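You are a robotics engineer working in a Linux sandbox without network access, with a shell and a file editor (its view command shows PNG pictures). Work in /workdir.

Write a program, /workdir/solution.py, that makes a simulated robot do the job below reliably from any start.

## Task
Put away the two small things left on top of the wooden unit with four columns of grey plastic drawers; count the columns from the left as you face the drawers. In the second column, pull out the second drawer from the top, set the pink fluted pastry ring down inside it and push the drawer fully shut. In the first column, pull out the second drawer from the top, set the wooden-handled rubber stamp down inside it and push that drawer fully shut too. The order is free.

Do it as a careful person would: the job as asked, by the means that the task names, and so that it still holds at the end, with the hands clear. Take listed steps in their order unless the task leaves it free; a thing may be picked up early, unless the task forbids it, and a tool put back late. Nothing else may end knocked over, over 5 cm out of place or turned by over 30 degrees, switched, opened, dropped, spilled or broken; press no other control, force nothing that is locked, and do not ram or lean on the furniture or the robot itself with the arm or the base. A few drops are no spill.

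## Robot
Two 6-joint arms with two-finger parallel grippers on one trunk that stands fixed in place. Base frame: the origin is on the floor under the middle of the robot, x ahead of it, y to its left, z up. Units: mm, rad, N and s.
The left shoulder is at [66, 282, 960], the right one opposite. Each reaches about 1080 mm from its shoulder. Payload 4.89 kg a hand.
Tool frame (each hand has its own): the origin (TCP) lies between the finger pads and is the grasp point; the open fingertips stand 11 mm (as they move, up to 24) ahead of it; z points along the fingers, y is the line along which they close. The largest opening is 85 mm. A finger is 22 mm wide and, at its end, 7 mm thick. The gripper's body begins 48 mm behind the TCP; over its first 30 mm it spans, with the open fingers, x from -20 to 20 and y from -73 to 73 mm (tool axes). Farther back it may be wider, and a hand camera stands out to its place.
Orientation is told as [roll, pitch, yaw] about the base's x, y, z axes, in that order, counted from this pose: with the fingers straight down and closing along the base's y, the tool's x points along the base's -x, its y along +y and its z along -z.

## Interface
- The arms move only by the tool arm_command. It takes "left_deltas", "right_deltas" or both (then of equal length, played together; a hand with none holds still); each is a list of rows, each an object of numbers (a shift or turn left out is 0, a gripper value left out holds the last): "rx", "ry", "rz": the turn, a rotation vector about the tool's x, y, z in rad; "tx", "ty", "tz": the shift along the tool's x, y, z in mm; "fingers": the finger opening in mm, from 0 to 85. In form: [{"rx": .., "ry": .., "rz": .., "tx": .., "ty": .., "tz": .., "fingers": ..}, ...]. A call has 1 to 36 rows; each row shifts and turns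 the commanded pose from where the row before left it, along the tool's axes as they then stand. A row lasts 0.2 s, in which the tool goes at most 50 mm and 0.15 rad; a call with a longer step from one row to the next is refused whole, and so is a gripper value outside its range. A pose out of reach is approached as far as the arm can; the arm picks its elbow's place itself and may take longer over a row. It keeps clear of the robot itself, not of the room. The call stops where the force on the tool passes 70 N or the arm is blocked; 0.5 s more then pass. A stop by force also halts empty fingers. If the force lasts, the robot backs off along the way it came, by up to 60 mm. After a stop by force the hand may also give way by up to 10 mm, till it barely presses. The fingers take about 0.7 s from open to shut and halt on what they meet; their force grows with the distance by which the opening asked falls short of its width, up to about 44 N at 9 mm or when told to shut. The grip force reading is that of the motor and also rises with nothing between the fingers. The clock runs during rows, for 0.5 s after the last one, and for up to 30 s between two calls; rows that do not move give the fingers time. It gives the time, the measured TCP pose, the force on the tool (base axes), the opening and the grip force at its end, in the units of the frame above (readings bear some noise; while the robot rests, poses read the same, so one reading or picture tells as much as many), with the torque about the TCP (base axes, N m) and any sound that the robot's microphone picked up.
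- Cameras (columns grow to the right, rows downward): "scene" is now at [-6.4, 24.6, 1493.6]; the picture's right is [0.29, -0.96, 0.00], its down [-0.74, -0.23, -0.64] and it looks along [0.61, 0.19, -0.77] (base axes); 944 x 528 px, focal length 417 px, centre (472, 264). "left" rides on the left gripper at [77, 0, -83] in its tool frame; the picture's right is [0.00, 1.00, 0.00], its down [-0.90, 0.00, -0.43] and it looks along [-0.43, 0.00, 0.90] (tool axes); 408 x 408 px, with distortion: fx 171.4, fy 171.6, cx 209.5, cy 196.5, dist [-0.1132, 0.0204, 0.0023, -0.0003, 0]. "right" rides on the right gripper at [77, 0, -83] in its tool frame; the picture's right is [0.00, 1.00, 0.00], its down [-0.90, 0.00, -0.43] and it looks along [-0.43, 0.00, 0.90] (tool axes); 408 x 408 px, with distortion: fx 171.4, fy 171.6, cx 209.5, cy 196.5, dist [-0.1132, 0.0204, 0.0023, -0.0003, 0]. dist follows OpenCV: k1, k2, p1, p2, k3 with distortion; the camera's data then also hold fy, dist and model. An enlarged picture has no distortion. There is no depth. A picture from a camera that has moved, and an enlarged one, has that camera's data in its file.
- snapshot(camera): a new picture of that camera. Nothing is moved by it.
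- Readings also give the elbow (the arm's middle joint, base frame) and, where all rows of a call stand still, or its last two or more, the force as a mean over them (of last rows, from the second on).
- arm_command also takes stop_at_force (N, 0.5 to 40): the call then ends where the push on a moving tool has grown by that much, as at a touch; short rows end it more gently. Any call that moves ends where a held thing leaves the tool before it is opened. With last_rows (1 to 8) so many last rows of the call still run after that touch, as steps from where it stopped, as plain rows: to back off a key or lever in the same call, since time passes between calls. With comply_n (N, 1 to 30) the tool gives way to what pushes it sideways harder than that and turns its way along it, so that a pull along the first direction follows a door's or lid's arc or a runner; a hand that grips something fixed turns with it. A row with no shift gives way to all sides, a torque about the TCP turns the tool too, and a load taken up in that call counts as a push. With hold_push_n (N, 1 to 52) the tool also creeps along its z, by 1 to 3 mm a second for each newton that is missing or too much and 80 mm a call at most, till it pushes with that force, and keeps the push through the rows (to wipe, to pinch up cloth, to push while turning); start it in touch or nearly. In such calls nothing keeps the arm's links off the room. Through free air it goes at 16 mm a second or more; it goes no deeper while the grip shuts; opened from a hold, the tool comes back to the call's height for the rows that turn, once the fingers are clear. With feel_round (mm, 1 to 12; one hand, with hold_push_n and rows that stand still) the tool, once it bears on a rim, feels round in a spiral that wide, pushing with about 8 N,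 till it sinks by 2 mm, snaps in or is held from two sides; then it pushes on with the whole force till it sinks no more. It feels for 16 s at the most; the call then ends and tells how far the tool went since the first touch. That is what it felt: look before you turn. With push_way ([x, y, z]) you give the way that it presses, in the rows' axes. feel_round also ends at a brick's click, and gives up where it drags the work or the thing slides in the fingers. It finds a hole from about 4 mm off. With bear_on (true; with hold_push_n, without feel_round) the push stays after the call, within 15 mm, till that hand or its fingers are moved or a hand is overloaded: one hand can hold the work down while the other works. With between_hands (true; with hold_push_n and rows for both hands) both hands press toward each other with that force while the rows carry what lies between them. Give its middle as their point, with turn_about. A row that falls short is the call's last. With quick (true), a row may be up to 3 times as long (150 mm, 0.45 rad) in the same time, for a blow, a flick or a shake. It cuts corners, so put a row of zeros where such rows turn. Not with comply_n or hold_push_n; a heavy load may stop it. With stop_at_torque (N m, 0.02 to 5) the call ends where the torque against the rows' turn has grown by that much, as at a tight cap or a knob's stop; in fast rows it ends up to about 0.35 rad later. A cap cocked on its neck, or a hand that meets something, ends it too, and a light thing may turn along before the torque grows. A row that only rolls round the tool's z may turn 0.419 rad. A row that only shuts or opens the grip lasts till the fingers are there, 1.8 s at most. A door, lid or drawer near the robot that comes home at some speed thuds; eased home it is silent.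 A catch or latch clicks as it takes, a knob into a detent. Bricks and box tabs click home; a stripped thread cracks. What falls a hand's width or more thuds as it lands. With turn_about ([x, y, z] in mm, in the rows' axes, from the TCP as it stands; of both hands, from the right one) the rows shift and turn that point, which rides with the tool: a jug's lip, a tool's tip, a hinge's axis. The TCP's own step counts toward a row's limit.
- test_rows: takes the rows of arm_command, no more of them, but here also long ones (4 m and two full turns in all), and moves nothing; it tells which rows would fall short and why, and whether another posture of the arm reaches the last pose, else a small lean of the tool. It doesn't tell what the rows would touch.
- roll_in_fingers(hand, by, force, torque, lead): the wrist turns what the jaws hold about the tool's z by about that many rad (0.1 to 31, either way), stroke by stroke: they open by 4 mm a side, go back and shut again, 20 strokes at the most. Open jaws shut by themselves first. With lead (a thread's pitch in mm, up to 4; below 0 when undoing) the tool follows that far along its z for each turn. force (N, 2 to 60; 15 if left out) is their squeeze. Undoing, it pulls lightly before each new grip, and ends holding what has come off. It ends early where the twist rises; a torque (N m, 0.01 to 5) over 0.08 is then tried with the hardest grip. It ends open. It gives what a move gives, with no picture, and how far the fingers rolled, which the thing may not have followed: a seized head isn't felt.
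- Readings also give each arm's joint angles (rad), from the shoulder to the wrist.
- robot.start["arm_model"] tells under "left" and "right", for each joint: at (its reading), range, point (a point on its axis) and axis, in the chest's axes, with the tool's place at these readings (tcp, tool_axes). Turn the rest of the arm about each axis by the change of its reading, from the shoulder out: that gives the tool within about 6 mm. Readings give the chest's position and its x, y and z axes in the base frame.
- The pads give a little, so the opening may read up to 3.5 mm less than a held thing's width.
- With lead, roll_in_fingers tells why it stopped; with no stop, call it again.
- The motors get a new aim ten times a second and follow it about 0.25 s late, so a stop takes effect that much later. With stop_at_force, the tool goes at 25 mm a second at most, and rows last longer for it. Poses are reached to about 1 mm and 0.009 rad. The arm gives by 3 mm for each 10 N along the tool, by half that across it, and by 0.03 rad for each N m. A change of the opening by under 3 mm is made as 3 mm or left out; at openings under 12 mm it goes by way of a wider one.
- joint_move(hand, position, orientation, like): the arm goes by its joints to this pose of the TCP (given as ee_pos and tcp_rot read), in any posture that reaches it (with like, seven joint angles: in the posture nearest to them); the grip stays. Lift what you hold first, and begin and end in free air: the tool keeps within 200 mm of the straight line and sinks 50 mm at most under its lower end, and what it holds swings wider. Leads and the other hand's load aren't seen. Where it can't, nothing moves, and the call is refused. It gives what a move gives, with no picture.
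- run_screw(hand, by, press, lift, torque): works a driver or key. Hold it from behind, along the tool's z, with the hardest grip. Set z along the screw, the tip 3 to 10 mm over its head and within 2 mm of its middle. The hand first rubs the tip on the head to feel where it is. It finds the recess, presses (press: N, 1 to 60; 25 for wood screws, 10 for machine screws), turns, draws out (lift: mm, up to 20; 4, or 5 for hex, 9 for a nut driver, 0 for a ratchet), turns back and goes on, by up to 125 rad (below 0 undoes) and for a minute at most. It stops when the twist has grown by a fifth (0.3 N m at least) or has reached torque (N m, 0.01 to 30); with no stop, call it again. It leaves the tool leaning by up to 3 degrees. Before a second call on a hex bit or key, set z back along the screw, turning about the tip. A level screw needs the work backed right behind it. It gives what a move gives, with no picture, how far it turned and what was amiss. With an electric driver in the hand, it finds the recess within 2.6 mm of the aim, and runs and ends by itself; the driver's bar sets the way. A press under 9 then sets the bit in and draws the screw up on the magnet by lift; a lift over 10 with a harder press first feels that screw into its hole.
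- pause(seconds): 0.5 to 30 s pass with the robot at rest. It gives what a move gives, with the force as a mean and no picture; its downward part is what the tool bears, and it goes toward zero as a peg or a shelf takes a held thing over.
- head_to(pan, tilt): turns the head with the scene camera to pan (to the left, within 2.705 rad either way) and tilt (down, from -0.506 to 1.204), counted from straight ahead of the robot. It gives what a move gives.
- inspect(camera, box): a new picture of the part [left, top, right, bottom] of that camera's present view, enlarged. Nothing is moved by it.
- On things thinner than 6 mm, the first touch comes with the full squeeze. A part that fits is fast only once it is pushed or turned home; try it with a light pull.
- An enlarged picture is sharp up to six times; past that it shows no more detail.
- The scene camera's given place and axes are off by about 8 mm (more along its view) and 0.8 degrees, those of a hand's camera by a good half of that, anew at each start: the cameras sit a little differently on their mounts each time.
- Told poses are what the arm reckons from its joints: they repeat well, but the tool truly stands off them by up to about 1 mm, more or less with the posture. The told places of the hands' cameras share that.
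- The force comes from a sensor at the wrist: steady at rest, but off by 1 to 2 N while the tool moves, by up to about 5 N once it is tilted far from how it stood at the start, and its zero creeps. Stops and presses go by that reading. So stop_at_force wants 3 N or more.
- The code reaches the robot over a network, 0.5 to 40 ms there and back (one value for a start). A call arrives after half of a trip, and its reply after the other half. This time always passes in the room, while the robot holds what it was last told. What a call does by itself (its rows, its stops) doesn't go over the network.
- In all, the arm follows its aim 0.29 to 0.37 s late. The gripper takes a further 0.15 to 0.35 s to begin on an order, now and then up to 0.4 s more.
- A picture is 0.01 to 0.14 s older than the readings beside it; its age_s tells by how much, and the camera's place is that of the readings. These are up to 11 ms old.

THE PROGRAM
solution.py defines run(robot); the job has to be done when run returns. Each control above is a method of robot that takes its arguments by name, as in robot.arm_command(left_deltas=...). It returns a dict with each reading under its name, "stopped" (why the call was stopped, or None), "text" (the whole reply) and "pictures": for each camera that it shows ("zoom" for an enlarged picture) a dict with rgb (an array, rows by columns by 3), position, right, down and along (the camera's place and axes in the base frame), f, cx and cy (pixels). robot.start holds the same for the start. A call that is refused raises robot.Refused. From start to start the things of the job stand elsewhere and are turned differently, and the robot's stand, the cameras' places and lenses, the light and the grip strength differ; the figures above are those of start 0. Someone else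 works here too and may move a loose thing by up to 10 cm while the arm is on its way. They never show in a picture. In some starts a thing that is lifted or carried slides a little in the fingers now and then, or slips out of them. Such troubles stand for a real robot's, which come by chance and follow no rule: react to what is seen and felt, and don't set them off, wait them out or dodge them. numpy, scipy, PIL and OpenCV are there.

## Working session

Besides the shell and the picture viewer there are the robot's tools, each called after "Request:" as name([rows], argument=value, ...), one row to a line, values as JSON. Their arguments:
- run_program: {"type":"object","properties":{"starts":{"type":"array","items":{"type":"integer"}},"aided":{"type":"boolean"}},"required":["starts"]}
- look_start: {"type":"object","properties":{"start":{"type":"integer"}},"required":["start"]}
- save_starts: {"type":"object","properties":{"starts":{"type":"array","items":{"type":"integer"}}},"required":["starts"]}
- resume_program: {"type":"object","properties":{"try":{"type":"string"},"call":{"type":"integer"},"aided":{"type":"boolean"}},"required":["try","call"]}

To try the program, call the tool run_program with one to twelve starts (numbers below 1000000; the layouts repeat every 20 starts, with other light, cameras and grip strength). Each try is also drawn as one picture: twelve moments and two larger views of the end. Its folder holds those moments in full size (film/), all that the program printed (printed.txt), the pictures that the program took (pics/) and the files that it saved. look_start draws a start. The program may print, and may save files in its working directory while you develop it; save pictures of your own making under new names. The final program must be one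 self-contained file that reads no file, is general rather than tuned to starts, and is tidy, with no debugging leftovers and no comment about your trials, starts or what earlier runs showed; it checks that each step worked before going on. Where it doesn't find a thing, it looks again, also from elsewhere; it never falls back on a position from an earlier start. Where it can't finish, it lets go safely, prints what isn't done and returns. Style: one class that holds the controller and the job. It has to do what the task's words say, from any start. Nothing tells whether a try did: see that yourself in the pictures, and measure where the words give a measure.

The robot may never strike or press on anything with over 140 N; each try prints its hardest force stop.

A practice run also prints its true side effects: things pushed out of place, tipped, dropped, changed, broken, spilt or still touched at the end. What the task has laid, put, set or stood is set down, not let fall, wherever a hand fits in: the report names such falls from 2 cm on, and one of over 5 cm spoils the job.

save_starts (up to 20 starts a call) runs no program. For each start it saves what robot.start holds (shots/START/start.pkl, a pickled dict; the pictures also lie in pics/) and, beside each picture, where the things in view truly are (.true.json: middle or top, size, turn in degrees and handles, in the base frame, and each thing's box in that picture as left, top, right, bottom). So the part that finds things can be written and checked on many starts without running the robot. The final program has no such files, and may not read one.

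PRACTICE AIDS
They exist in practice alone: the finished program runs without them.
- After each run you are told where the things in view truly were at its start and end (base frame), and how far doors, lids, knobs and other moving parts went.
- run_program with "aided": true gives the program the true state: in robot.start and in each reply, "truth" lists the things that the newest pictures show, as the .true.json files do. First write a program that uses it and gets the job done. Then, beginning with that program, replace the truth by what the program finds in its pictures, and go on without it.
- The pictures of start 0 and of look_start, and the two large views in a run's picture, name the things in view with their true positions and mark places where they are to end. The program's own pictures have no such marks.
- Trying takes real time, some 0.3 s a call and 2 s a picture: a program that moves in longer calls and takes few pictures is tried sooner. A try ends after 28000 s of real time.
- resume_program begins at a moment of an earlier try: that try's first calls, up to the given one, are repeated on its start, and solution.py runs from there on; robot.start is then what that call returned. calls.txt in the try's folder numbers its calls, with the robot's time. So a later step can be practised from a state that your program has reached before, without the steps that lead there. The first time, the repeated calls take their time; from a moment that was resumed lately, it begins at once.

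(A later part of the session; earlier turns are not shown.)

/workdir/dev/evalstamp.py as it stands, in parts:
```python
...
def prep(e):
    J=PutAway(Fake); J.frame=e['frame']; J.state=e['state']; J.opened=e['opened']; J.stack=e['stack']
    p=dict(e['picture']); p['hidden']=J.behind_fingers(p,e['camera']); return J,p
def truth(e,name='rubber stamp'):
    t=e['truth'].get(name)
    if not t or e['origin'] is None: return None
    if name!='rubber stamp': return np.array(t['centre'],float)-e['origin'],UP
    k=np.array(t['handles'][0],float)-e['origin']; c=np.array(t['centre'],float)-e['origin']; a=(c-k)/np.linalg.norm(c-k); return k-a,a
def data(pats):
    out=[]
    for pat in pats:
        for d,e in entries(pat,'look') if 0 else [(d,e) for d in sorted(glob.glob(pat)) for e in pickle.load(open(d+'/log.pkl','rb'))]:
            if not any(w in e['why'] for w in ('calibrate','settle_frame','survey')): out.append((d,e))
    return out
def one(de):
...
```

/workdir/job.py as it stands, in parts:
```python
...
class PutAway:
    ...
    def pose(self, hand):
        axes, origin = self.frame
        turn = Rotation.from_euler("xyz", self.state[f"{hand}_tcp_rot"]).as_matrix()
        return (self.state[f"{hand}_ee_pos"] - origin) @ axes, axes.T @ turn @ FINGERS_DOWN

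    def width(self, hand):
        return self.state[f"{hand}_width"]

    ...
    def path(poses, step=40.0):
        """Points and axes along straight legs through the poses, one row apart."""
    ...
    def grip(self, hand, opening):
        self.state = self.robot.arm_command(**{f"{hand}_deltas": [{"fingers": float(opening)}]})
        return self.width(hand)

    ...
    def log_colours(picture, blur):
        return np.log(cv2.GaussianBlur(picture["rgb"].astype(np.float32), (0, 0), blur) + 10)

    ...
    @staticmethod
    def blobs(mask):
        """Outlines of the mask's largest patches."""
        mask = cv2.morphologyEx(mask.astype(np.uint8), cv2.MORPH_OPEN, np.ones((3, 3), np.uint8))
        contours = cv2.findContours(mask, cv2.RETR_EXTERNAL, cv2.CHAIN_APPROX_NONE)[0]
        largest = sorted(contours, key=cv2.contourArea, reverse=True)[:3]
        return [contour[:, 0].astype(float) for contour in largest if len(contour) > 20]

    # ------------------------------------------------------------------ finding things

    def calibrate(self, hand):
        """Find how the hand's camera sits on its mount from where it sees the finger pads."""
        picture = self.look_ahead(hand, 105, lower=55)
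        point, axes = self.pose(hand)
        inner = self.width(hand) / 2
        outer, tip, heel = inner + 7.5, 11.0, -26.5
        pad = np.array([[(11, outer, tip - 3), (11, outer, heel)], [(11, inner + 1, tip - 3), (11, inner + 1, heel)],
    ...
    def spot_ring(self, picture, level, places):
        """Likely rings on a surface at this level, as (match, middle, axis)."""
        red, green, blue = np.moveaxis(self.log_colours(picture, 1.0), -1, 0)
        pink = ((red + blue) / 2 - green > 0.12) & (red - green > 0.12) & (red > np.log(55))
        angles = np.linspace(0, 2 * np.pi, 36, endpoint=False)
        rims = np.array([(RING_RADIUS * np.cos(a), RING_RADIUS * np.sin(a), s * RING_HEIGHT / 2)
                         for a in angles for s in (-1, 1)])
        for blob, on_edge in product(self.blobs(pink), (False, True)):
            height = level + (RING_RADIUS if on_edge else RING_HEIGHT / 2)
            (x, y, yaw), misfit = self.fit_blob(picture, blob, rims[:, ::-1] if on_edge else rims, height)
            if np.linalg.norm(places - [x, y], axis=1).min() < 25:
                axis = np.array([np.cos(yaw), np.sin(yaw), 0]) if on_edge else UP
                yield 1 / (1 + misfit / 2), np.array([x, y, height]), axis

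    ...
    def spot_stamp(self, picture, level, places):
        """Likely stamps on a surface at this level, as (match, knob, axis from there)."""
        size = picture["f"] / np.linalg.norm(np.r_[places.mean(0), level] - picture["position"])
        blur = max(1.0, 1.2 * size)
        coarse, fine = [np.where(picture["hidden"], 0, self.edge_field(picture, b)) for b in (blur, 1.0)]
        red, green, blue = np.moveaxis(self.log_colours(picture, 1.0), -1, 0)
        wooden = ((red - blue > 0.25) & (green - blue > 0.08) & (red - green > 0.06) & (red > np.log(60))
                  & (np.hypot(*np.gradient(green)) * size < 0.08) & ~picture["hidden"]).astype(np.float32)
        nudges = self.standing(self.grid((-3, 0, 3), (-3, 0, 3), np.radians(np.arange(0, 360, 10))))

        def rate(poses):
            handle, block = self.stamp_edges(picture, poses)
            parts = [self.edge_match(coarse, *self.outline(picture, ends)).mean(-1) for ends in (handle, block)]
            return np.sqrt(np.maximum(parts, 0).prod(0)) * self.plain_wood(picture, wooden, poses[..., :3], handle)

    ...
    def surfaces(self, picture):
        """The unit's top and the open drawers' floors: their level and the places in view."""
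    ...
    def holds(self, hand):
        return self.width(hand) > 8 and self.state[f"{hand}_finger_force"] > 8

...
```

Request:
run_program(starts=[30,42,45,51,53,56])

```text
start 30: the program ran to its end; ended at 174 s after 89 calls; force stops 0; side effects: none; picture: runs/009_start30/film.png
truly, at the start (base frame, mm): second column fifth drawer middle [1030.0, -57.0, 508.0], slid to 0.0 (shut 0.0, open 320.0); fluted pastry cutter middle [870.0, -290.0, 727.0], turned 0.0 degrees; first column fifth drawer middle [1030.0, 278.0, 508.0], slid to 0.0 (shut 0.0, open 320.0); rubber stamp middle [857.0, 174.0, 751.0], turned -102.0 degrees; letter tray middle [1023.0, -85.0, 919.0], turned -82.0 degrees; letter tray middle [1023.0, -86.0, 873.0], turned -82.0 degrees; letter tray middle [1023.0, -85.0, 827.0], turned -82.0 degrees; letter tray middle [1023.0, -86.0, 781.0], turned -82.0 degrees
truly, at the end (base frame, mm): second column fifth drawer middle [1030.0, -57.0, 508.0], slid to -0.0 (shut 0.0, open 320.0); fluted pastry cutter middle [985.0, -53.0, 507.0], turned 0.0 degrees; first column fifth drawer middle [1030.0, 278.0, 508.0], slid to -0.0 (shut 0.0, open 320.0); rubber stamp middle [985.0, 279.0, 531.0], turned -103.0 degrees
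truly, parts that move: second column fifth drawer slides from 0 (shut) to 320 (open) mm: 0 at the start, 0 to 234.9 on the way, -0 at the end; first column fifth drawer slides from 0 (shut) to 320 (open) mm: 0 at the start, 0 to 237.6 on the way, -0 at the end; second column top drawer slides from 0 (shut) to 320 (open) mm: 0 at the start, 0 to 0 on the way, 0 at the end; second column fourth drawer slides from 0 (shut) to 320 (open) mm: 0 at the start, 0 to 0 on the way, 0 at the end; second column third drawer slides from 0 (shut) to 320 (open) mm: 0 at the start, 0 to 0 on the way, 0 at the end; first column top drawer slides from 0 (shut) to 320 (open) mm: 0 at the start, 0 to 0 on the way, 0 at the end; third column fifth drawer slides from 0 (shut) to 320 (open) mm: 0 at the start, 0 to 0 on the way, 0 at the end; third column top drawer slides from 0 (shut) to 320 (open) mm: 0 at the start, 0 to 0 on the way, 0 at the end

start 42: the program ran to its end; ended at 177 s after 87 calls; force stops 0; side effects: none; picture: runs/009_start42/film.png
truly, at the start (base frame, mm): second column fifth drawer middle [980.0, -157.0, 508.0], slid to 0.0 (shut 0.0, open 320.0); fluted pastry cutter middle [820.0, -390.0, 727.0], turned 0.0 degrees; first column fifth drawer middle [980.0, 178.0, 508.0], slid to 0.0 (shut 0.0, open 320.0); rubber stamp middle [1000.0, 71.0, 751.0], turned -47.0 degrees; letter tray middle [973.0, -185.0, 919.0], turned -82.0 degrees; letter tray middle [973.0, -186.0, 873.0], turned -82.0 degrees; letter tray middle [973.0, -185.0, 827.0], turned -82.0 degrees; letter tray middle [973.0, -186.0, 781.0], turned -82.0 degrees; letter tray middle [973.0, -185.0, 735.0], turned -82.0 degrees; drawing paper sheet middle [973.0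, 181.0, 712.0], its own corners [[823.0, 266.0, 712.0], [844.0, 67.0, 712.0], [1123.0, 96.0, 712.0], [1102.0, 295.0, 712.0]], 100% lying open; drawing paper sheet middle [973.0, -579.0, 712.0], its own corners [[841.0, -422.0, 712.0], [825.0, -722.0, 712.0], [1105.0, -736.0, 712.0], [1121.0, -437.0, 713.0]], 100% lying open; second column top drawer middle [980.0, -157.0, 607.0], slid to 0.0 (shut 0.0, open 320.0)
truly, at the end (base frame, mm): second column fifth drawer middle [980.0, -157.0, 508.0], slid to -0.0 (shut 0.0, open 320.0); first column fifth drawer middle [980.0, 178.0, 508.0], slid to -0.0 (shut 0.0, open 320.0); rubber stamp middle [938.0, 175.0, 531.0], turned -46.0 degrees; first column fifth drawer top [988.0, 178.0, 492.0], turned -90.0 degrees
truly, parts that move: second column fifth drawer slides from 0 (shut) to 320 (open) mm: 0 at the start, 0 to 236.6 on the way, -0 at the end; first column fifth drawer slides from 0 (shut) to 320 (open) mm: 0 at the start, 0 to 237.9 on the way, -0 at the end; second column top drawer slides from 0 (shut) to 320 (open) mm: 0 at the start, 0 to 0 on the way, 0 at the end; second column fourth drawer slides from 0 (shut) to 320 (open) mm: 0 at the start, 0 to 0 on the way, 0 at the end; third column top drawer slides from 0 (shut) to 320 (open) mm: 0 at the start, 0 to 0 on the way, 0 at the end; second column third drawer slides from 0 (shut) to 320 (open) mm: 0 at the start, 0 to 0 on the way, 0 at the end; first column top drawer slides from 0 (shut) to 320 (open) mm: 0 at the start, 0 to 0 on the way, 0 at the end; third column fifth drawer slides from 0 (shut) to 320 (open) mm: 0 at the start, 0 to 0 on the way, 0 at the end

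start 45: the program ran to its end; ended at 178 s after 89 calls; force stops 0; side effects: none; picture: runs/009_start45/film.png
truly, at the start (base frame, mm): second column fifth drawer middle [980.0, -57.0, 508.0], slid to 0.0 (shut 0.0, open 320.0); fluted pastry cutter middle [820.0, -290.0, 727.0], turned 0.0 degrees; first column fifth drawer middle [980.0, 278.0, 508.0], slid to 0.0 (shut 0.0, open 320.0); rubber stamp middle [1014.0, 146.0, 751.0], turned 171.0 degrees; drawing paper sheet middle [973.0, 281.0, 712.0], its own corners [[823.0, 366.0, 712.0], [844.0, 167.0, 712.0], [1123.0, 196.0, 712.0], [1102.0, 395.0, 712.0]], 100% lying open
truly, at the end (base frame, mm): second column fifth drawer middle [980.0, -57.0, 508.0], slid to -0.0 (shut 0.0, open 320.0); fluted pastry cutter middle [936.0, -54.0, 507.0], turned 0.0 degrees; first column fifth drawer middle [980.0, 278.0, 508.0], slid to -0.0 (shut 0.0, open 320.0); rubber stamp middle [939.0, 279.0, 531.0], turned 171.0 degrees
truly, parts that move: second column fifth drawer slides from 0 (shut) to 320 (open) mm: 0 at the start, 0 to 236.2 on the way, -0 at the end; first column fifth drawer slides from 0 (shut) to 320 (open) mm: 0 at the start, 0 to 236.5 on the way, -0 at the end; second column top drawer slides from 0 (shut) to 320 (open) mm: 0 at the start, 0 to 0 on the way, 0 at the end; second column fourth drawer slides from 0 (shut) to 320 (open) mm: 0 at the start, 0 to 0 on the way, 0 at the end; second column third drawer slides from 0 (shut) to 320 (open) mm: 0 at the start, 0 to 0 on the way, 0 at the end; first column top drawer slides from 0 (shut) to 320 (open) mm: 0 at the start, 0 to 0 on the way, 0 at the end; third column fifth drawer slides from 0 (shut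) to 320 (open) mm: 0 at the start, 0 to 0 on the way, 0 at the end; third column top drawer slides from 0 (shut) to 320 (open) mm: 0 at the start, 0 to 0 on the way, 0 at the end

start 51: the program ran to its end; ended at 176 s after 88 calls; force stops 0; side effects: none; picture: runs/009_start51/film.png
truly, at the start (base frame, mm): second column fifth drawer middle [930.0, -157.0, 508.0], slid to 0.0 (shut 0.0, open 320.0); fluted pastry cutter middle [770.0, -390.0, 727.0], turned 0.0 degrees; first column fifth drawer middle [930.0, 178.0, 508.0], slid to 0.0 (shut 0.0, open 320.0); rubber stamp middle [787.0, 52.0, 751.0], turned 103.0 degrees; letter tray middle [923.0, -185.0, 919.0], turned -82.0 degrees; letter tray middle [923.0, -186.0, 873.0], turned -82.0 degrees; letter tray middle [923.0, -185.0, 827.0], turned -82.0 degrees; letter tray middle [923.0, -186.0, 781.0], turned -82.0 degrees; letter tray middle [923.0, -185.0, 735.0], turned -82.0 degrees; drawing paper sheet middle [923.0, 181.0, 712.0], its own corners [[773.0, 266.0, 712.0], [794.0, 67.0, 712.0], [1073.0, 96.0, 712.0], [1052.0, 295.0, 712.0]], 100% lying open
truly, at the end (base frame, mm): second column fifth drawer middle [930.0, -157.0, 508.0], slid to -0.0 (shut 0.0, open 320.0); fluted pastry cutter middle [886.0, -157.0, 507.0], turned 1.0 degrees; first column fifth drawer middle [930.0, 178.0, 508.0], slid to -0.0 (shut 0.0, open 320.0); rubber stamp middle [869.0, 178.0, 531.0], turned 105.0 degrees
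truly, parts that move: second column fifth drawer slides from 0 (shut) to 320 (open) mm: 0 at the start, 0 to 236.8 on the way, -0 at the end; first column fifth drawer slides from 0 (shut) to 320 (open) mm: 0 at the start, 0 to 237.5 on the way, -0 at the end; second column top drawer slides from 0 (shut) to 320 (open) mm: 0 at the start, 0 to 0 on the way, 0 at the end; second column fourth drawer slides from 0 (shut) to 320 (open) mm: 0 at the start, 0 to 0 on the way, 0 at the end; second column third drawer slides from 0 (shut) to 320 (open) mm: 0 at the start, 0 to 0 on the way, 0 at the end; third column fifth drawer slides from 0 (shut) to 320 (open) mm: 0 at the start, 0 to 0 on the way, 0 at the end; first column top drawer slides from 0 (shut) to 320 (open) mm: 0 at the start, 0 to 0 on the way, 0 at the end; third column top drawer slides from 0 (shut) to 320 (open) mm: 0 at the start, 0 to 0 on the way, 0 at the end

start 53: the program ran to its end; ended at 188 s after 93 calls; force stops 0; side effects: none; picture: runs/009_start53/film.png
truly, at the start (base frame, mm): second column fifth drawer middle [1030.0, -7.0, 508.0], slid to 0.0 (shut 0.0, open 320.0); fluted pastry cutter middle [870.0, -240.0, 727.0], turned 0.0 degrees; first column fifth drawer middle [1030.0, 328.0, 508.0], slid to 0.0 (shut 0.0, open 320.0); rubber stamp middle [879.0, 218.0, 751.0], turned 24.0 degrees
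truly, at the end (base frame, mm): second column fifth drawer middle [1030.0, -7.0, 508.0], slid to -0.0 (shut 0.0, open 320.0); fluted pastry cutter middle [986.0, -8.0, 507.0], turned 0.0 degrees; first column fifth drawer middle [1030.0, 328.0, 508.0], slid to -0.0 (shut 0.0, open 320.0); rubber stamp middle [988.0, 331.0, 531.0], turned 24.0 degrees
truly, parts that move: second column fifth drawer slides from 0 (shut) to 320 (open) mm: 0 at the start, 0 to 237.4 on the way, -0 at the end; first column fifth drawer slides from 0 (shut) to 320 (open) mm: 0 at the start, 0 to 237.9 on the way, -0 at the end; second column top drawer slides from 0 (shut) to 320 (open) mm: 0 at the start, 0 to 0 on the way, 0 at the end; second column fourth drawer slides from 0 (shut) to 320 (open) mm: 0 at the start, 0 to 0 on the way, 0 at the end; second column third drawer slides from 0 (shut) to 320 (open) mm: 0 at the start, 0 to 0 on the way, 0 at the end; third column fifth drawer slides from 0 (shut) to 320 (open) mm: 0 at the start, 0 to 0 on the way, 0 at the end; first column top drawer slides from 0 (shut) to 320 (open) mm: 0 at the start, 0 to 0 on the way, 0 at the end; third column top drawer slides from 0 (shut) to 320 (open) mm: 0 at the start, 0 to 0 on the way, 0 at the end

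start 56: the program ran to its end; ended at 177 s after 87 calls; force stops 0; side effects: none; picture: runs/009_start56/film.png
truly, at the start (base frame, mm): second column fifth drawer middle [1030.0, -107.0, 508.0], slid to 0.0 (shut 0.0, open 320.0); fluted pastry cutter middle [870.0, -340.0, 727.0], turned 0.0 degrees; first column fifth drawer middle [1030.0, 228.0, 508.0], slid to 0.0 (shut 0.0, open 320.0); rubber stamp middle [847.0, 169.0, 751.0], turned 4.0 degrees; drawing paper sheet middle [1023.0, 231.0, 712.0], its own corners [[873.0, 316.0, 712.0], [894.0, 117.0, 712.0], [1173.0, 146.0, 712.0], [1152.0, 345.0, 712.0]], 100% lying open
truly, at the end (base frame, mm): second column fifth drawer middle [1030.0, -107.0, 508.0], slid to -0.0 (shut 0.0, open 320.0); first column fifth drawer middle [1030.0, 228.0, 508.0], slid to -0.0 (shut 0.0, open 320.0); rubber stamp middle [989.0, 230.0, 531.0], turned 5.0 degrees
truly, parts that move: second column fifth drawer slides from 0 (shut) to 320 (open) mm: 0 at the start, 0 to 236.6 on the way, -0 at the end; first column fifth drawer slides from 0 (shut) to 320 (open) mm: 0 at the start, 0 to 236.8 on the way, -0 at the end; second column top drawer slides from 0 (shut) to 320 (open) mm: 0 at the start, 0 to 0 on the way, 0 at the end; second column fourth drawer slides from 0 (shut) to 320 (open) mm: 0 at the start, 0 to 0 on the way, 0 at the end; second column third drawer slides from 0 (shut) to 320 (open) mm: 0 at the start, 0 to 0 on the way, 0 at the end; third column fifth drawer slides from 0 (shut) to 320 (open) mm: 0 at the start, 0 to 0 on the way, 0 at the end; first column top drawer slides from 0 (shut) to 320 (open) mm: 0 at the start, 0 to 0 on the way, 0 at the end; third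 column top drawer slides from 0 (shut) to 320 (open) mm: 0 at the start, 0 to 0 on the way, 0 at the end
```

```bash
cd /workdir && cat > dev/brief.py <<'EOF'
import sys,glob,re
for pat in sys.argv[1:]:
  for d in sorted(glob.glob(pat)):
    out=[]
    for l in open(d+'/trace.txt'):
        n=[float(x) for x in re.findall(r'-?\d+\.?\d*(?:e-?\d+)?',l)]
        if l.startswith('spot'):
            out.append(l.split()[1][0]+(':None' if l.split()[2]=='None' else '(%.0f,%.0f,%.0f|%.2f)'%(*n[:3],n[6])))
        elif l.startswith('calib'): out.append('cal%.2f'%n[3])
        elif l.startswith('unit'): out.append('unit%.2f'%n[6])
        elif l.startswith('stack'): out.append('st'+str([round(x) for x in n]).replace(' ',''))
        elif l.startswith('column'): out.append('col(%.1f°|%.2f)'%(n[4],n[5]))
        elif l.startswith('press'): out.append('p%.1f'%n[0] if n else 'pNone')
        elif 'left the tool' in l: out.append('SLIP')
        elif l.startswith('Not done') or l.startswith('Trace') or l.startswith('INJ'): out.append('!!'+l.strip())
        elif 'stopped' in l and 'changed by as much' not in l: out.append('STOP:'+l[l.index('stopped'):][:70].strip())
        elif 'stopped' in l and n[2]>-999 and not(abs(n[2]+27)<6 and abs(n[4]-552)<4): out.append('touch z%.0f'%n[4])
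        if 'ound' in l and 'found' not in l: out.append('SND'+l[l.rindex('['):].strip()[:50])
    print(d[5:],' '.join(out))
EOF
python dev/brief.py 'runs/009*'
```

```text
009_start30 unit0.72 st[207,-365,97] cal0.65 r(50,-570,727|0.84) col(-0.9°|0.59) p1.6 r(54,-570,727|0.84) touch z523 r(-68,-334,507|0.68) p0.0 cal0.65 s(36,-106,774|0.66) col(-0.2°|0.65) p1.6 s(38,-105,774|0.53) touch z559 s(-72,-1,554|0.54) p-0.2
009_start42 unit0.55 st[209,-362,97] cal0.70 r(51,-570,727|0.83) col(-0.7°|0.57) p2.3 r(54,-569,727|0.81) touch z524 r(-69,-335,507|0.64) p-0.1 cal0.62 s(229,-102,774|0.54) col(-0.7°|0.66) p0.2 s(228,-104,774|0.57) touch z560 s(-72,-3,554|0.65) p-0.3
009_start45 unit0.59 st[208,-364,97] cal0.69 r(51,-571,727|0.87) col(-0.7°|0.54) p0.9 r(53,-570,727|0.84) touch z523 r(-70,-335,507|0.69) p-0.1 cal0.68 s(243,-130,774|0.55) col(-0.2°|0.61) p-1.2 s(242,-132,774|0.63) touch z557 s(-70,1,554|0.66) p0.2
009_start51 unit0.66 st[210,-366,96] cal0.65 r(50,-571,727|0.87) col(0.0°|0.63) p0.1 r(50,-569,727|0.83) touch z523 r(-70,-336,507|0.70) p0.0 cal0.75 s(65,-129,774|0.56) col(-0.2°|0.63) p1.4 s(66,-125,774|0.54) touch z559 s(-89,0,554|0.63) p0.1
009_start53 unit0.67 st[209,-364,97] cal0.65 r(50,-570,727|0.87) col(-0.2°|0.60) p1.4 r(52,-569,727|0.78) touch z523 r:None r:None r(-72,-337,507|0.78) p-0.1 cal0.65 s(58,-112,774|0.57) col(-0.5°|0.64) p0.5 s(61,-113,774|0.46) touch z558 s(-68,-0,554|0.58) p0.2
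009_start56 unit0.69 st[209,-366,96] cal0.65 r(49,-570,727|0.84) col(-0.3°|0.57) p0.2 r(52,-568,727|0.83) touch z524 r(-69,-334,507|0.68) p-0.1 cal0.73 s(25,-62,774|0.71) col(0.5°|0.64) p-0.7 s(25,-61,774|0.58) touch z558 s(-69,1,554|0.66) p-0.1
```

View /workdir/runs/009_start56/film.png

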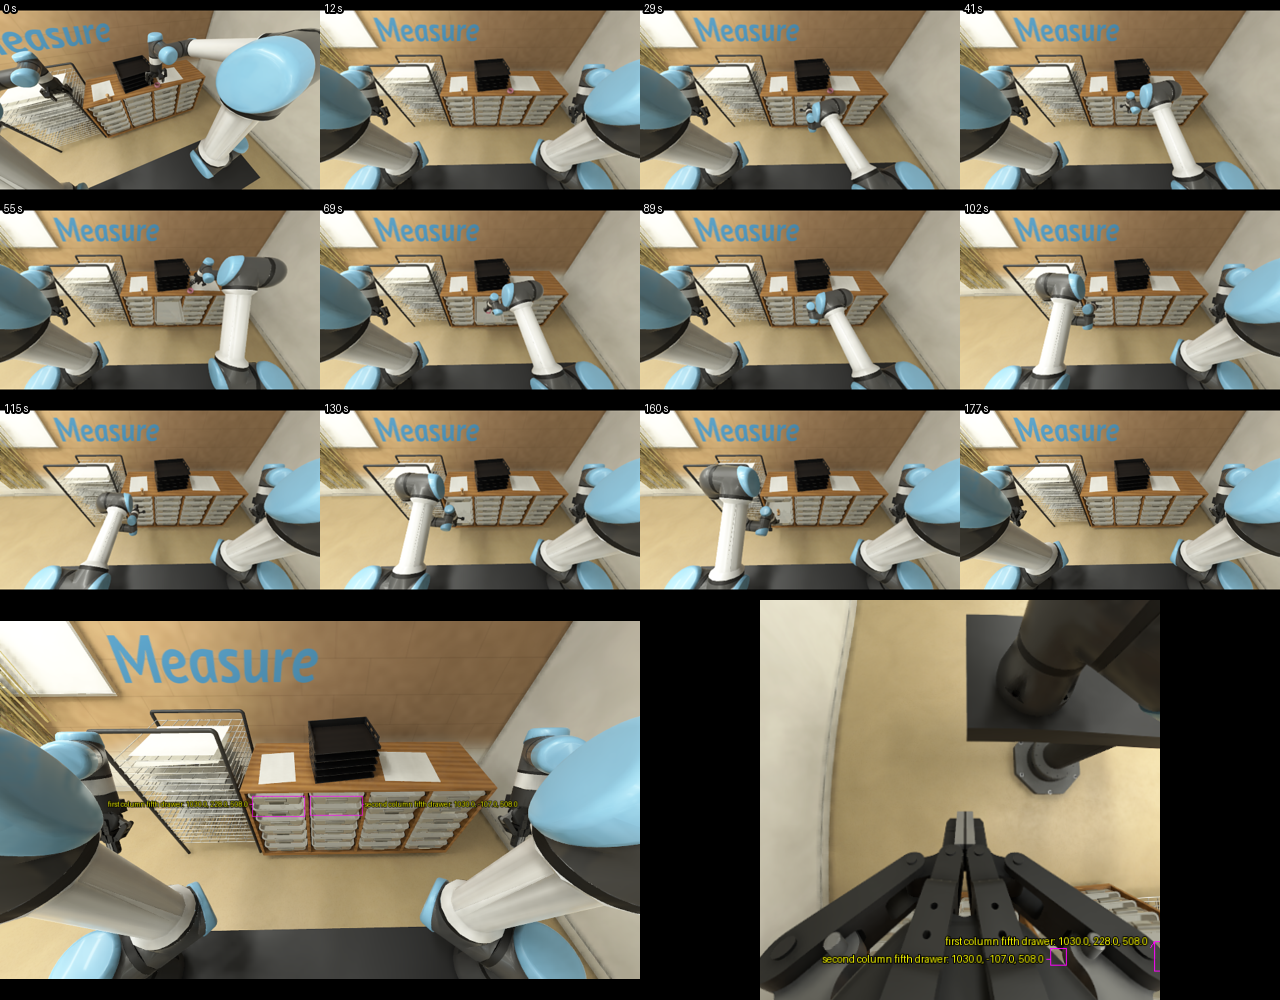

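```bash
cd /workdir && cat > /tmp/a.py <<'EOF'
import sys; sys.path.insert(0,'/workdir/dev')
from evalstamp import *
ims=[];ms=[]
for d,e in data(['runs/009_start53','runs/006_start12','runs/009_start42']):
    if e['camera']=='right':
        J,p=prep(e)
        r,g,b=np.moveaxis(J.log_colours(p,1.0),-1,0)
        print(d,[(round(m,2),pt) for l,pl in J.surfaces(p) for m,pt,a in J.spot_ring(p,l,pl)][:4])
        if 'stow' in e['why']:
            ims.append(p['rgb']); v=np.clip(((r+b)/2-g)*600+60,0,255).astype(np.uint8); m=np.dstack([v,v,v]); m[((r+b)/2-g>0.12)&(r-g>0.12)&(r>np.log(55)),2]=0; ms.append(m)
cv2.imwrite('/tmp/o.png',np.vstack([np.hstack(ims),np.hstack(ms)])[...,::-1])
EOF
python /tmp/a.py
```

```text
runs/009_start53 [(np.float64(0.78), array([  52. , -568.9,  727. ])), (np.float64(0.41), array([  40.8, -576.1,  743. ]))]
runs/009_start53 [(np.float64(0.22), array([ -54. , -329.2,  507. ])), (np.float64(0.2), array([ -65.6, -338.8,  523. ])), (np.float64(0.15), array([ -68. , -337.3,  507. ])), (np.float64(0.16), array([ -77.2, -348.4,  523. ]))]
runs/006_start12 [(np.float64(0.72), array([  49. , -567.5,  727. ])), (np.float64(0.4), array([  38.6, -575.2,  743. ]))]
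runs/006_start12 [(np.float64(0.58), array([ -68.9, -333.1,  507. ])), (np.float64(0.36), array([ -79.4, -341.4,  523. ]))]
runs/009_start42 [(np.float64(0.81), array([  54.4, -569. ,  727. ])), (np.float64(0.43), array([  42.2, -576.6,  743. ]))]
runs/009_start42 [(np.float64(0.64), array([ -69.3, -335.4,  507. ])), (np.float64(0.37), array([ -79.9, -342.4,  523. ]))]
```

View /tmp/o.png

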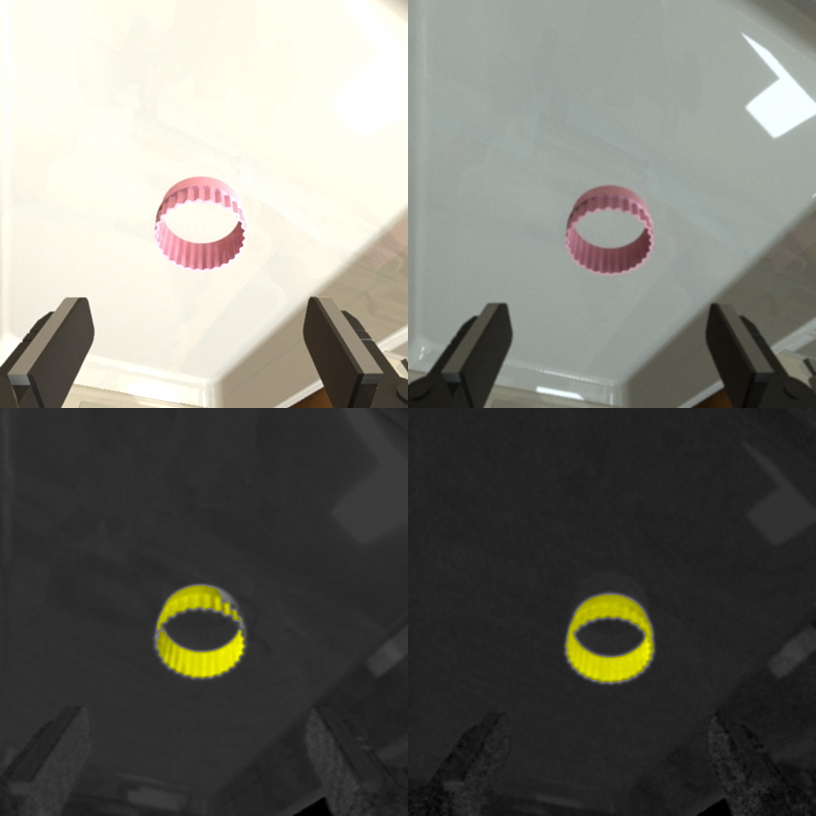

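```bash
cd /workdir && python - <<'EOF'
s=open('job.py').read()
def rep(a,b):
    global s
    assert s.count(a)==1,(s.count(a),a)
    s=s.replace(a,b)
def between(a,b,new):
    global s
    i=s.index(a); j=s.index(b,i); s=s[:i]+new+s[j:]
between('    def blobs(mask):','    # ------------------------------------------------------------------ finding','''    def blobs(mask, gap=1):
        """Pixels of the mask's largest patches; parts less than gap pixels apart count as one."""
        mask = cv2.morphologyEx(mask.astype(np.uint8), cv2.MORPH_OPEN, np.ones((3, 3), np.uint8))
        labels = cv2.connectedComponents(cv2.dilate(mask, np.ones((gap, gap), np.uint8)))[1] * mask
        areas = np.bincount(labels.ravel())[1:]
        return [np.argwhere(labels == index + 1)[:, ::-1].astype(float)
                for index in np.argsort(-areas)[:3] if areas[index] > 30]

    @staticmethod
    def pixels_per_mm(picture, level, places):
        return picture["f"] / np.median(np.linalg.norm(
            np.c_[places, np.full(len(places), level)] - picture["position"], axis=1))

''')
rep('''        pink = ((red + blue) / 2 - green > 0.12) & (red - green > 0.12) & (red > np.log(55))
''','''        purple = (red + blue) / 2 - green
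        pink = (purple - np.median(purple) > 0.12) & (red - green > 0.1) & (red > np.log(55))
        gap = int(25 * self.pixels_per_mm(picture, level, places)) + 1
''')
rep("product(self.blobs(pink), (False, True))","product(self.blobs(pink & ~picture[\"hidden\"], gap), (False, True))")
rep('''        size = picture["f"] / np.linalg.norm(np.r_[places.mean(0), level] - picture["position"])
''','''        size = self.pixels_per_mm(picture, level, places)
''')
rep("(red - blue > 0.25) & (green - blue > 0.08) & (red - green > 0.06) & (red > np.log(60))",
    "(red - blue > 0.15) & (green - blue > 0.06) & ((red - green > 0.06) | (red > np.log(255))) & (red > np.log(55))")
open('job.py','w').write(s)
EOF
cat > dev/evalring.py <<'EOF'
import sys; sys.path.insert(0,'/workdir/dev')
from evalstamp import *
out=[]
for d,e in data(sys.argv[1:]):
    J,p=prep(e); c=sorted([(round(float(m),2),pt,a) for l,pl in J.surfaces(p) for m,pt,a in J.spot_ring(p,l,pl)],key=lambda r:-r[0])
    tr=truth(e,'fluted pastry cutter')
    if c: out.append((c[0][0],d[5:],e['camera'],c[0][1],c[0][2][2],tr and np.linalg.norm(c[0][1]-tr[0]).round(1),c[1][0] if len(c)>1 else None))
out.sort(key=lambda r:r[0]); print(len(out))
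for r in out[:14]: print(*r)
print('errs',sorted([(float(r[5]),r[2][0]) for r in out if r[5] is not None and r[0]>.43])[-8:])
EOF
python dev/evalring.py 'runs/00[679]*'
cat > dev/inject.py <<'EOF'

class Inject(Dev):
    """Lets the thing go at a random point of the carry, twice for each thing."""
    left={'left':2,'right':2}
    def drive(self,hand,*poses,**o):
        if not hasattr(self,'rng'): self.rng=np.random.default_rng(int(abs(self.robot.start['left_ee_pos'][0])*10))
        if len(poses)>=3 and self.holds(hand) and self.left[hand]>0 and o.get('step')==20:
            self.left[hand]-=1
            pts,ax=self.path([self.pose(hand),*poses],20); k=int(self.rng.uniform(0.1,0.85)*len(pts)); w=self.width(hand)
            r=super().drive(hand,*zip(pts[1:k+1],ax[1:k+1]),step=21)
            if r: return r
            print('INJ',pts[k].round())
            a,b=pts[k],pts[min(k+3,len(pts)-1)]; t=ax[k].T@(b-a)/3
            self.state=self.robot.arm_command(**{hand+'_deltas':[dict(fingers=w+4),dict(tx=t[0],ty=t[1],tz=t[2]),dict(tx=t[0],ty=t[1],tz=t[2]),dict(tx=t[0],ty=t[1],tz=t[2])]})
            self.grip(hand,0)
            return 'the held thing left the tool'
        return super().drive(hand,*poses,**o)
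Dev0=Dev; Dev=Inject
EOF
cat job.py dev/wrap.py dev/inject.py > solution.py
```

```text
61
0.59 009_start53 right [ -68.8 -336.7  507. ] 1.0 None 0.38
0.67 006_start12 right [ -69.4 -333.3  507. ] 1.0 0.7 0.38
0.72 009_start45 right [ -69.6 -334.8  507. ] 1.0 None 0.39
0.73 007_start6 right [  51.3 -568.7  727. ] 1.0 1.5 0.47
0.74 009_start30 right [ -68.8 -334.6  507. ] 1.0 None 0.38
0.75 006_start18 right [ -69.3 -335.2  507. ] 1.0 1.4 0.38
0.75 007_start4 right [ -70.1 -334.2  507. ] 1.0 2.5 0.39
0.75 009_start51 right [ -70.7 -335.8  507. ] 1.0 None 0.4
0.76 009_start42 right [ -70.  -335.6  507. ] 1.0 None 0.39
0.78 006_start2 right [ -68.9 -333.7  507. ] 1.0 1.7 0.4
0.78 007_start3 right [ -70.1 -335.2  507. ] 1.0 2.2 0.4
0.78 007_start7 right [ -69. -335.  507.] 1.0 1.4 0.39
0.79 006_start1 right [ -70.1 -333.9  507. ] 1.0 1.1 0.39
0.79 006_start19 right [ -69.3 -334.7  507. ] 1.0 1.3 0.39
errs [(4.1, 's'), (4.8, 's'), (5.2, 's'), (5.5, 's'), (5.5, 's'), (5.7, 's'), (5.8, 's'), (13.1, 's')]
```

Request:
run_program(starts=[20,21,22,23,26], aided=true)

```text
start 20: the program ran to its end; ended at 245 s after 136 calls; force stops 0; side effects: none; picture: runs/010_start20/film.png
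truly, at the start (base frame, mm): second column fifth drawer middle [980.0, -57.0, 508.0], slid to 0.0 (shut 0.0, open 320.0); fluted pastry cutter middle [820.0, -290.0, 727.0], turned 0.0 degrees; first column fifth drawer middle [980.0, 278.0, 508.0], slid to 0.0 (shut 0.0, open 320.0); rubber stamp middle [823.0, 303.0, 751.0], turned 11.0 degrees; letter tray middle [973.0, -85.0, 919.0], turned -82.0 degrees; letter tray middle [973.0, -86.0, 873.0], turned -82.0 degrees; letter tray middle [973.0, -85.0, 827.0], turned -82.0 degrees; letter tray middle [973.0, -86.0, 781.0], turned -82.0 degrees; letter tray middle [973.0, -85.0, 735.0], turned -82.0 degrees; drawing paper sheet middle [973.0, -479.0, 712.0], its own corners [[841.0, -322.0, 712.0], [825.0, -622.0, 712.0], [1105.0, -636.0, 712.0], [1121.0, -337.0, 713.0]], 100% lying open
truly, at the end (base frame, mm): second column fifth drawer middle [980.0, -57.0, 508.0], slid to -0.0 (shut 0.0, open 320.0); fluted pastry cutter middle [937.0, -55.0, 507.0], turned 11.0 degrees; first column fifth drawer middle [980.0, 278.0, 508.0], slid to -0.0 (shut 0.0, open 320.0); rubber stamp middle [917.0, 299.0, 507.0], turned 3.0 degrees
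truly, parts that move: second column fifth drawer slides from 0 (shut) to 320 (open) mm: 0 at the start, 0 to 237.3 on the way, -0 at the end; first column fifth drawer slides from 0 (shut) to 320 (open) mm: 0 at the start, 0 to 237.8 on the way, -0 at the end; second column top drawer slides from 0 (shut) to 320 (open) mm: 0 at the start, 0 to 0 on the way, 0 at the end; second column fourth drawer slides from 0 (shut) to 320 (open) mm: 0 at the start, 0 to 0 on the way, 0 at the end; second column third drawer slides from 0 (shut) to 320 (open) mm: 0 at the start, 0 to 0 on the way, 0 at the end; first column top drawer slides from 0 (shut) to 320 (open) mm: 0 at the start, 0 to 0 on the way, 0 at the end; third column fifth drawer slides from 0 (shut) to 320 (open) mm: 0 at the start, 0 to 0 on the way, 0 at the end; third column top drawer slides from 0 (shut) to 320 (open) mm: 0 at the start, 0 to 0 on the way, 0 at the end

start 21: the program ran to its end; ended at 246 s after 137 calls; force stops 0; side effects: none; picture: runs/010_start21/film.png
truly, at the start (base frame, mm): second column fifth drawer middle [980.0, -7.0, 508.0], slid to 0.0 (shut 0.0, open 320.0); fluted pastry cutter middle [820.0, -240.0, 727.0], turned 0.0 degrees; first column fifth drawer middle [980.0, 328.0, 508.0], slid to 0.0 (shut 0.0, open 320.0); rubber stamp middle [817.0, 272.0, 751.0], turned -34.0 degrees; letter tray middle [973.0, -35.0, 919.0], turned -82.0 degrees; letter tray middle [973.0, -36.0, 873.0], turned -82.0 degrees; letter tray middle [973.0, -35.0, 827.0], turned -82.0 degrees; letter tray middle [973.0, -36.0, 781.0], turned -82.0 degrees
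truly, at the end (base frame, mm): second column fifth drawer middle [980.0, -7.0, 508.0], slid to -0.0 (shut 0.0, open 320.0); fluted pastry cutter middle [937.0, -4.0, 507.0], turned -3.0 degrees; first column fifth drawer middle [980.0, 328.0, 508.0], slid to -0.0 (shut 0.0, open 320.0); rubber stamp middle [937.0, 327.0, 531.0], turned -41.0 degrees
truly, parts that move: second column fifth drawer slides from 0 (shut) to 320 (open) mm: 0 at the start, 0 to 236.6 on the way, -0 at the end; first column fifth drawer slides from 0 (shut) to 320 (open) mm: 0 at the start, 0 to 238.1 on the way, -0 at the end; second column top drawer slides from 0 (shut) to 320 (open) mm: 0 at the start, 0 to 0 on the way, 0 at the end; second column fourth drawer slides from 0 (shut) to 320 (open) mm: 0 at the start, 0 to 0 on the way, 0 at the end; second column third drawer slides from 0 (shut) to 320 (open) mm: 0 at the start, 0 to 0 on the way, 0 at the end; first column top drawer slides from 0 (shut) to 320 (open) mm: 0 at the start, 0 to 0 on the way, 0 at the end; third column fifth drawer slides from 0 (shut) to 320 (open) mm: 0 at the start, 0 to 0 on the way, 0 at the end; third column top drawer slides from 0 (shut) to 320 (open) mm: 0 at the start, 0 to 0 on the way, 0 at the end

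start 22: the program ran to its end; ended at 323 s after 181 calls; force stops 0; side effects: none; picture: runs/010_start22/film.png
truly, at the start (base frame, mm): second column fifth drawer middle [980.0, -157.0, 508.0], slid to 0.0 (shut 0.0, open 320.0); fluted pastry cutter middle [820.0, -390.0, 727.0], turned 0.0 degrees; first column fifth drawer middle [980.0, 178.0, 508.0], slid to 0.0 (shut 0.0, open 320.0); rubber stamp middle [1000.0, 71.0, 751.0], turned -47.0 degrees; drawing paper sheet middle [973.0, 181.0, 712.0], its own corners [[823.0, 266.0, 712.0], [844.0, 67.0, 712.0], [1123.0, 96.0, 712.0], [1102.0, 295.0, 712.0]], 100% lying open; letter tray middle [973.0, -184.0, 919.0], turned -82.0 degrees; letter tray middle [973.0, -185.0, 873.0], turned -82.0 degrees; first column top drawer middle [980.0, 178.0, 607.0], slid to 0.0 (shut 0.0, open 320.0); letter tray middle [973.0, -184.0, 827.0], turned -82.0 degrees
truly, at the end (base frame, mm): second column fifth drawer middle [980.0, -157.0, 508.0], slid to -0.0 (shut 0.0, open 320.0); first column fifth drawer middle [980.0, 178.0, 508.0], slid to -0.0 (shut 0.0, open 320.0); rubber stamp middle [922.0, 167.0, 514.0], turned 32.0 degrees
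truly, parts that move: second column fifth drawer slides from 0 (shut) to 320 (open) mm: 0 at the start, 0 to 236.9 on the way, -0 at the end; first column fifth drawer slides from 0 (shut) to 320 (open) mm: 0 at the start, 0 to 238.6 on the way, -0 at the end; first column top drawer slides from 0 (shut) to 320 (open) mm: 0 at the start, 0 to 0 on the way, 0 at the end; second column top drawer slides from 0 (shut) to 320 (open) mm: 0 at the start, 0 to 0 on the way, -0 at the end; second column fourth drawer slides from 0 (shut) to 320 (open) mm: 0 at the start, 0 to 0 on the way, 0 at the end; second column third drawer slides from 0 (shut) to 320 (open) mm: 0 at the start, 0 to 0 on the way, 0 at the end; third column fifth drawer slides from 0 (shut) to 320 (open) mm: 0 at the start, 0 to 0 on the way, 0 at the end; third column top drawer slides from 0 (shut) to 320 (open) mm: 0 at the start, 0 to 0 on the way, 0 at the end

start 23: the program ran to its end; ended at 257 s after 137 calls; force stops 0; side effects: none; picture: runs/010_start23/film.png
truly, at the start (base frame, mm): second column fifth drawer middle [930.0, -57.0, 508.0], slid to 0.0 (shut 0.0, open 320.0); fluted pastry cutter middle [770.0, -290.0, 727.0], turned 0.0 degrees; first column fifth drawer middle [930.0, 278.0, 508.0], slid to 0.0 (shut 0.0, open 320.0); rubber stamp middle [862.0, 169.0, 751.0], turned 165.0 degrees; letter tray middle [923.0, -85.0, 919.0], turned -82.0 degrees; letter tray middle [923.0, -86.0, 873.0], turned -82.0 degrees; letter tray middle [923.0, -85.0, 827.0], turned -82.0 degrees; letter tray middle [923.0, -86.0, 781.0], turned -82.0 degrees; letter tray middle [923.0, -85.0, 735.0], turned -82.0 degrees; drawing paper sheet middle [923.0,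 281.0, 712.0], its own corners [[773.0, 366.0, 712.0], [794.0, 167.0, 712.0], [1073.0, 196.0, 712.0], [1052.0, 395.0, 712.0]], 100% lying open
truly, at the end (base frame, mm): second column fifth drawer middle [930.0, -57.0, 508.0], slid to -0.0 (shut 0.0, open 320.0); fluted pastry cutter middle [886.0, -56.0, 507.0], turned 13.0 degrees; first column fifth drawer middle [930.0, 278.0, 508.0], slid to -0.0 (shut 0.0, open 320.0); rubber stamp middle [883.0, 279.0, 531.0], turned 165.0 degrees
truly, parts that move: second column fifth drawer slides from 0 (shut) to 320 (open) mm: 0 at the start, 0 to 236 on the way, -0 at the end; first column fifth drawer slides from 0 (shut) to 320 (open) mm: 0 at the start, 0 to 237.6 on the way, -0 at the end; second column top drawer slides from 0 (shut) to 320 (open) mm: 0 at the start, 0 to 0 on the way, 0 at the end; second column fourth drawer slides from 0 (shut) to 320 (open) mm: 0 at the start, 0 to 0 on the way, 0 at the end; second column third drawer slides from 0 (shut) to 320 (open) mm: 0 at the start, 0 to 0 on the way, 0 at the end; third column fifth drawer slides from 0 (shut) to 320 (open) mm: 0 at the start, 0 to 0 on the way, 0 at the end; first column top drawer slides from 0 (shut) to 320 (open) mm: 0 at the start, 0 to 0 on the way, 0 at the end; third column top drawer slides from 0 (shut) to 320 (open) mm: 0 at the start, 0 to 0 on the way, 0 at the end

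start 26: the program ran to its end; ended at 252 s after 136 calls; force stops 0; side effects: none; picture: runs/010_start26/film.png
truly, at the start (base frame, mm): second column fifth drawer middle [930.0, -107.0, 508.0], slid to 0.0 (shut 0.0, open 320.0); fluted pastry cutter middle [770.0, -340.0, 727.0], turned 0.0 degrees; first column fifth drawer middle [930.0, 228.0, 508.0], slid to 0.0 (shut 0.0, open 320.0); rubber stamp middle [780.0, 99.0, 751.0], turned -148.0 degrees; letter tray middle [923.0, -135.0, 919.0], turned -82.0 degrees; letter tray middle [923.0, -136.0, 873.0], turned -82.0 degrees; letter tray middle [923.0, -135.0, 827.0], turned -82.0 degrees; letter tray middle [923.0, -136.0, 781.0], turned -82.0 degrees; letter tray middle [923.0, -135.0, 735.0], turned -82.0 degrees; drawing paper sheet middle [923.0, -529.0, 712.0], its own corners [[791.0, -372.0, 712.0], [775.0, -672.0, 712.0], [1055.0, -686.0, 712.0], [1071.0, -387.0, 713.0]], 100% lying open; drawing paper sheet middle [923.0, 231.0, 712.0], its own corners [[773.0, 316.0, 712.0], [794.0, 117.0, 712.0], [1073.0, 146.0, 712.0], [1052.0, 345.0, 712.0]], 100% lying open; third column top drawer middle [930.0, -442.0, 607.0], slid to 0.0 (shut 0.0, open 320.0); second column top drawer middle [930.0, -107.0, 607.0], slid to 0.0 (shut 0.0, open 320.0)
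truly, at the end (base frame, mm): second column fifth drawer middle [930.0, -107.0, 508.0], slid to -0.0 (shut 0.0, open 320.0); first column fifth drawer middle [930.0, 228.0, 508.0], slid to -0.0 (shut 0.0, open 320.0); rubber stamp middle [887.0, 228.0, 531.0], turned -154.0 degrees
truly, parts that move: second column fifth drawer slides from 0 (shut) to 320 (open) mm: 0 at the start, 0 to 236.8 on the way, -0 at the end; first column fifth drawer slides from 0 (shut) to 320 (open) mm: 0 at the start, 0 to 238.3 on the way, -0 at the end; third column top drawer slides from 0 (shut) to 320 (open) mm: 0 at the start, 0 to 0 on the way, 0 at the end; second column top drawer slides from 0 (shut) to 320 (open) mm: 0 at the start, 0 to 0 on the way, 0 at the end; second column fourth drawer slides from 0 (shut) to 320 (open) mm: 0 at the start, 0 to 0 on the way, 0 at the end; second column third drawer slides from 0 (shut) to 320 (open) mm: 0 at the start, 0 to 0 on the way, 0 at the end; third column fifth drawer slides from 0 (shut) to 320 (open) mm: 0 at the start, 0 to 0 on the way, 0 at the end; first column top drawer slides from 0 (shut) to 320 (open) mm: 0 at the start, 0 to 0 on the way, 0 at the end
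```

```bash
cd /workdir && python dev/brief.py 'runs/010*' | sed 's/unit[^ ]* st[^ ]* //'
```

```text
010_start20 cal0.63 r(50,-570,727|0.89) col(0.5°|0.64) p-0.2 r(48,-569,727|0.87) !!INJ [ -74. -337.  718.] r(-69,-336,507|0.74) r(-68,-336,507|0.82) !!INJ [ -71. -335.  552.] r(-68,-318,507|0.79) r(-68,-319,507|0.79) touch z521 r(-70,-333,507|0.80) p-0.3 cal0.71 s(51,22,774|0.68) col(-0.2°|0.67) p-0.7 s(52,24,774|0.69) !!INJ [-71.  -0. 735.] s(-82,-56,508|0.76) s(-82,-56,508|0.61) !!INJ [-90.   1. 552.] s(-89,-26,508|0.64) s(-89,-26,508|0.59) touch z522 s(-90,-1,508|0.60) p-0.1
010_start21 cal0.65 r(50,-570,727|0.90) col(-0.3°|0.59) p-0.5 r(51,-570,727|0.84) !!INJ [  16. -481.  773.] r(19,-477,727|0.85) r(19,-477,727|0.83) !!INJ [ -71. -335.  735.] r(-71,-330,507|0.80) r(-71,-331,507|0.81) touch z522 r(-69,-334,507|0.82) p-0.1 cal0.59 s(46,-57,774|0.67) col(0.3°|0.61) p-0.1 s(46,-57,774|0.60) !!INJ [-71.   0. 753.] s(-70,-2,554|0.46) s(-70,-1,554|0.62) !!INJ [-71.   0. 588.] s(-64,-2,554|0.62) s(-64,-1,554|0.64) touch z558 s(-70,-1,554|0.63) p0.5
010_start22 cal0.67 r(49,-571,727|0.86) col(-0.8°|0.59) p-0.1 r(54,-568,727|0.83) !!INJ [ -35. -375.  773.] r(-87,-377,507|0.74) r(-86,-376,507|0.79) !!INJ [ -88. -375.  552.] r(-88,-376,507|0.81) r(-87,-376,507|0.79) touch z522 r(-89,-336,507|0.78) p-0.1 cal0.64 s(228,-110,774|0.56) col(-0.1°|0.61) p-0.0 s(227,-106,774|0.56) !!INJ [-34. -38. 807.] s:None s:None s(-87,52,554|0.45) s(-54,62,507|0.43) s:None s:None s(-88,52,554|0.43) s(-52,62,507|0.52) s:None s:None s:None s:None s:None s(-55,62,507|0.58) s:None s:None s(-87,52,554|0.43) s(-54,62,507|0.45) s:None s:None s(-87,52,554|0.45) s(-53,62,507|0.52) s(-54,62,507|0.39) !!INJ [-58.  61. 538.] touch z554 s(-46,57,507|0.52) s(-45,56,507|0.36) touch z523 s:None s:None s(-69,-3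,507|0.51) p0.1
010_start23 cal0.64 r(50,-570,727|0.85) col(-0.3°|0.60) p0.3 r(52,-568,727|0.81) !!INJ [  16. -552.  773.] r(19,-555,727|0.84) r(19,-555,727|0.80) !!INJ [ -71. -335.  735.] r(-71,-336,507|0.78) r(-71,-336,507|0.83) touch z522 r(-69,-335,507|0.83) p0.1 cal0.69 s(141,-111,774|0.56) col(-0.7°|0.62) p0.8 s(144,-108,774|0.55) !!INJ [-71.   0. 771.] s(-69,-1,554|0.53) s(-71,-1,554|0.66) !!INJ [-72.  -1. 557.] s(-67,0,554|0.67) s(-67,0,554|0.61) touch z558 s(-72,-0,554|0.59) p0.1
010_start26 cal0.65 r(50,-570,727|0.89) col(0.0°|0.61) p1.9 r(52,-568,727|0.81) !!INJ [   3. -414.  773.] r(10,-407,727|0.85) r(9,-408,727|0.81) !!INJ [ -71. -335.  699.] r(-86,-328,507|0.74) r(-86,-327,507|0.78) touch z523 r(-90,-336,507|0.80) p-0.1 cal0.64 s(60,-131,774|0.50) col(-0.5°|0.64) p2.7 s(61,-128,774|0.52) !!INJ [  46. -128.  808.] s(50,-120,774|0.60) s(50,-120,774|0.53) !!INJ [  6. -77. 808.] s(8,-76,774|0.52) s(9,-77,774|0.46) touch z557 s(-70,0,554|0.59) p-0.2
```

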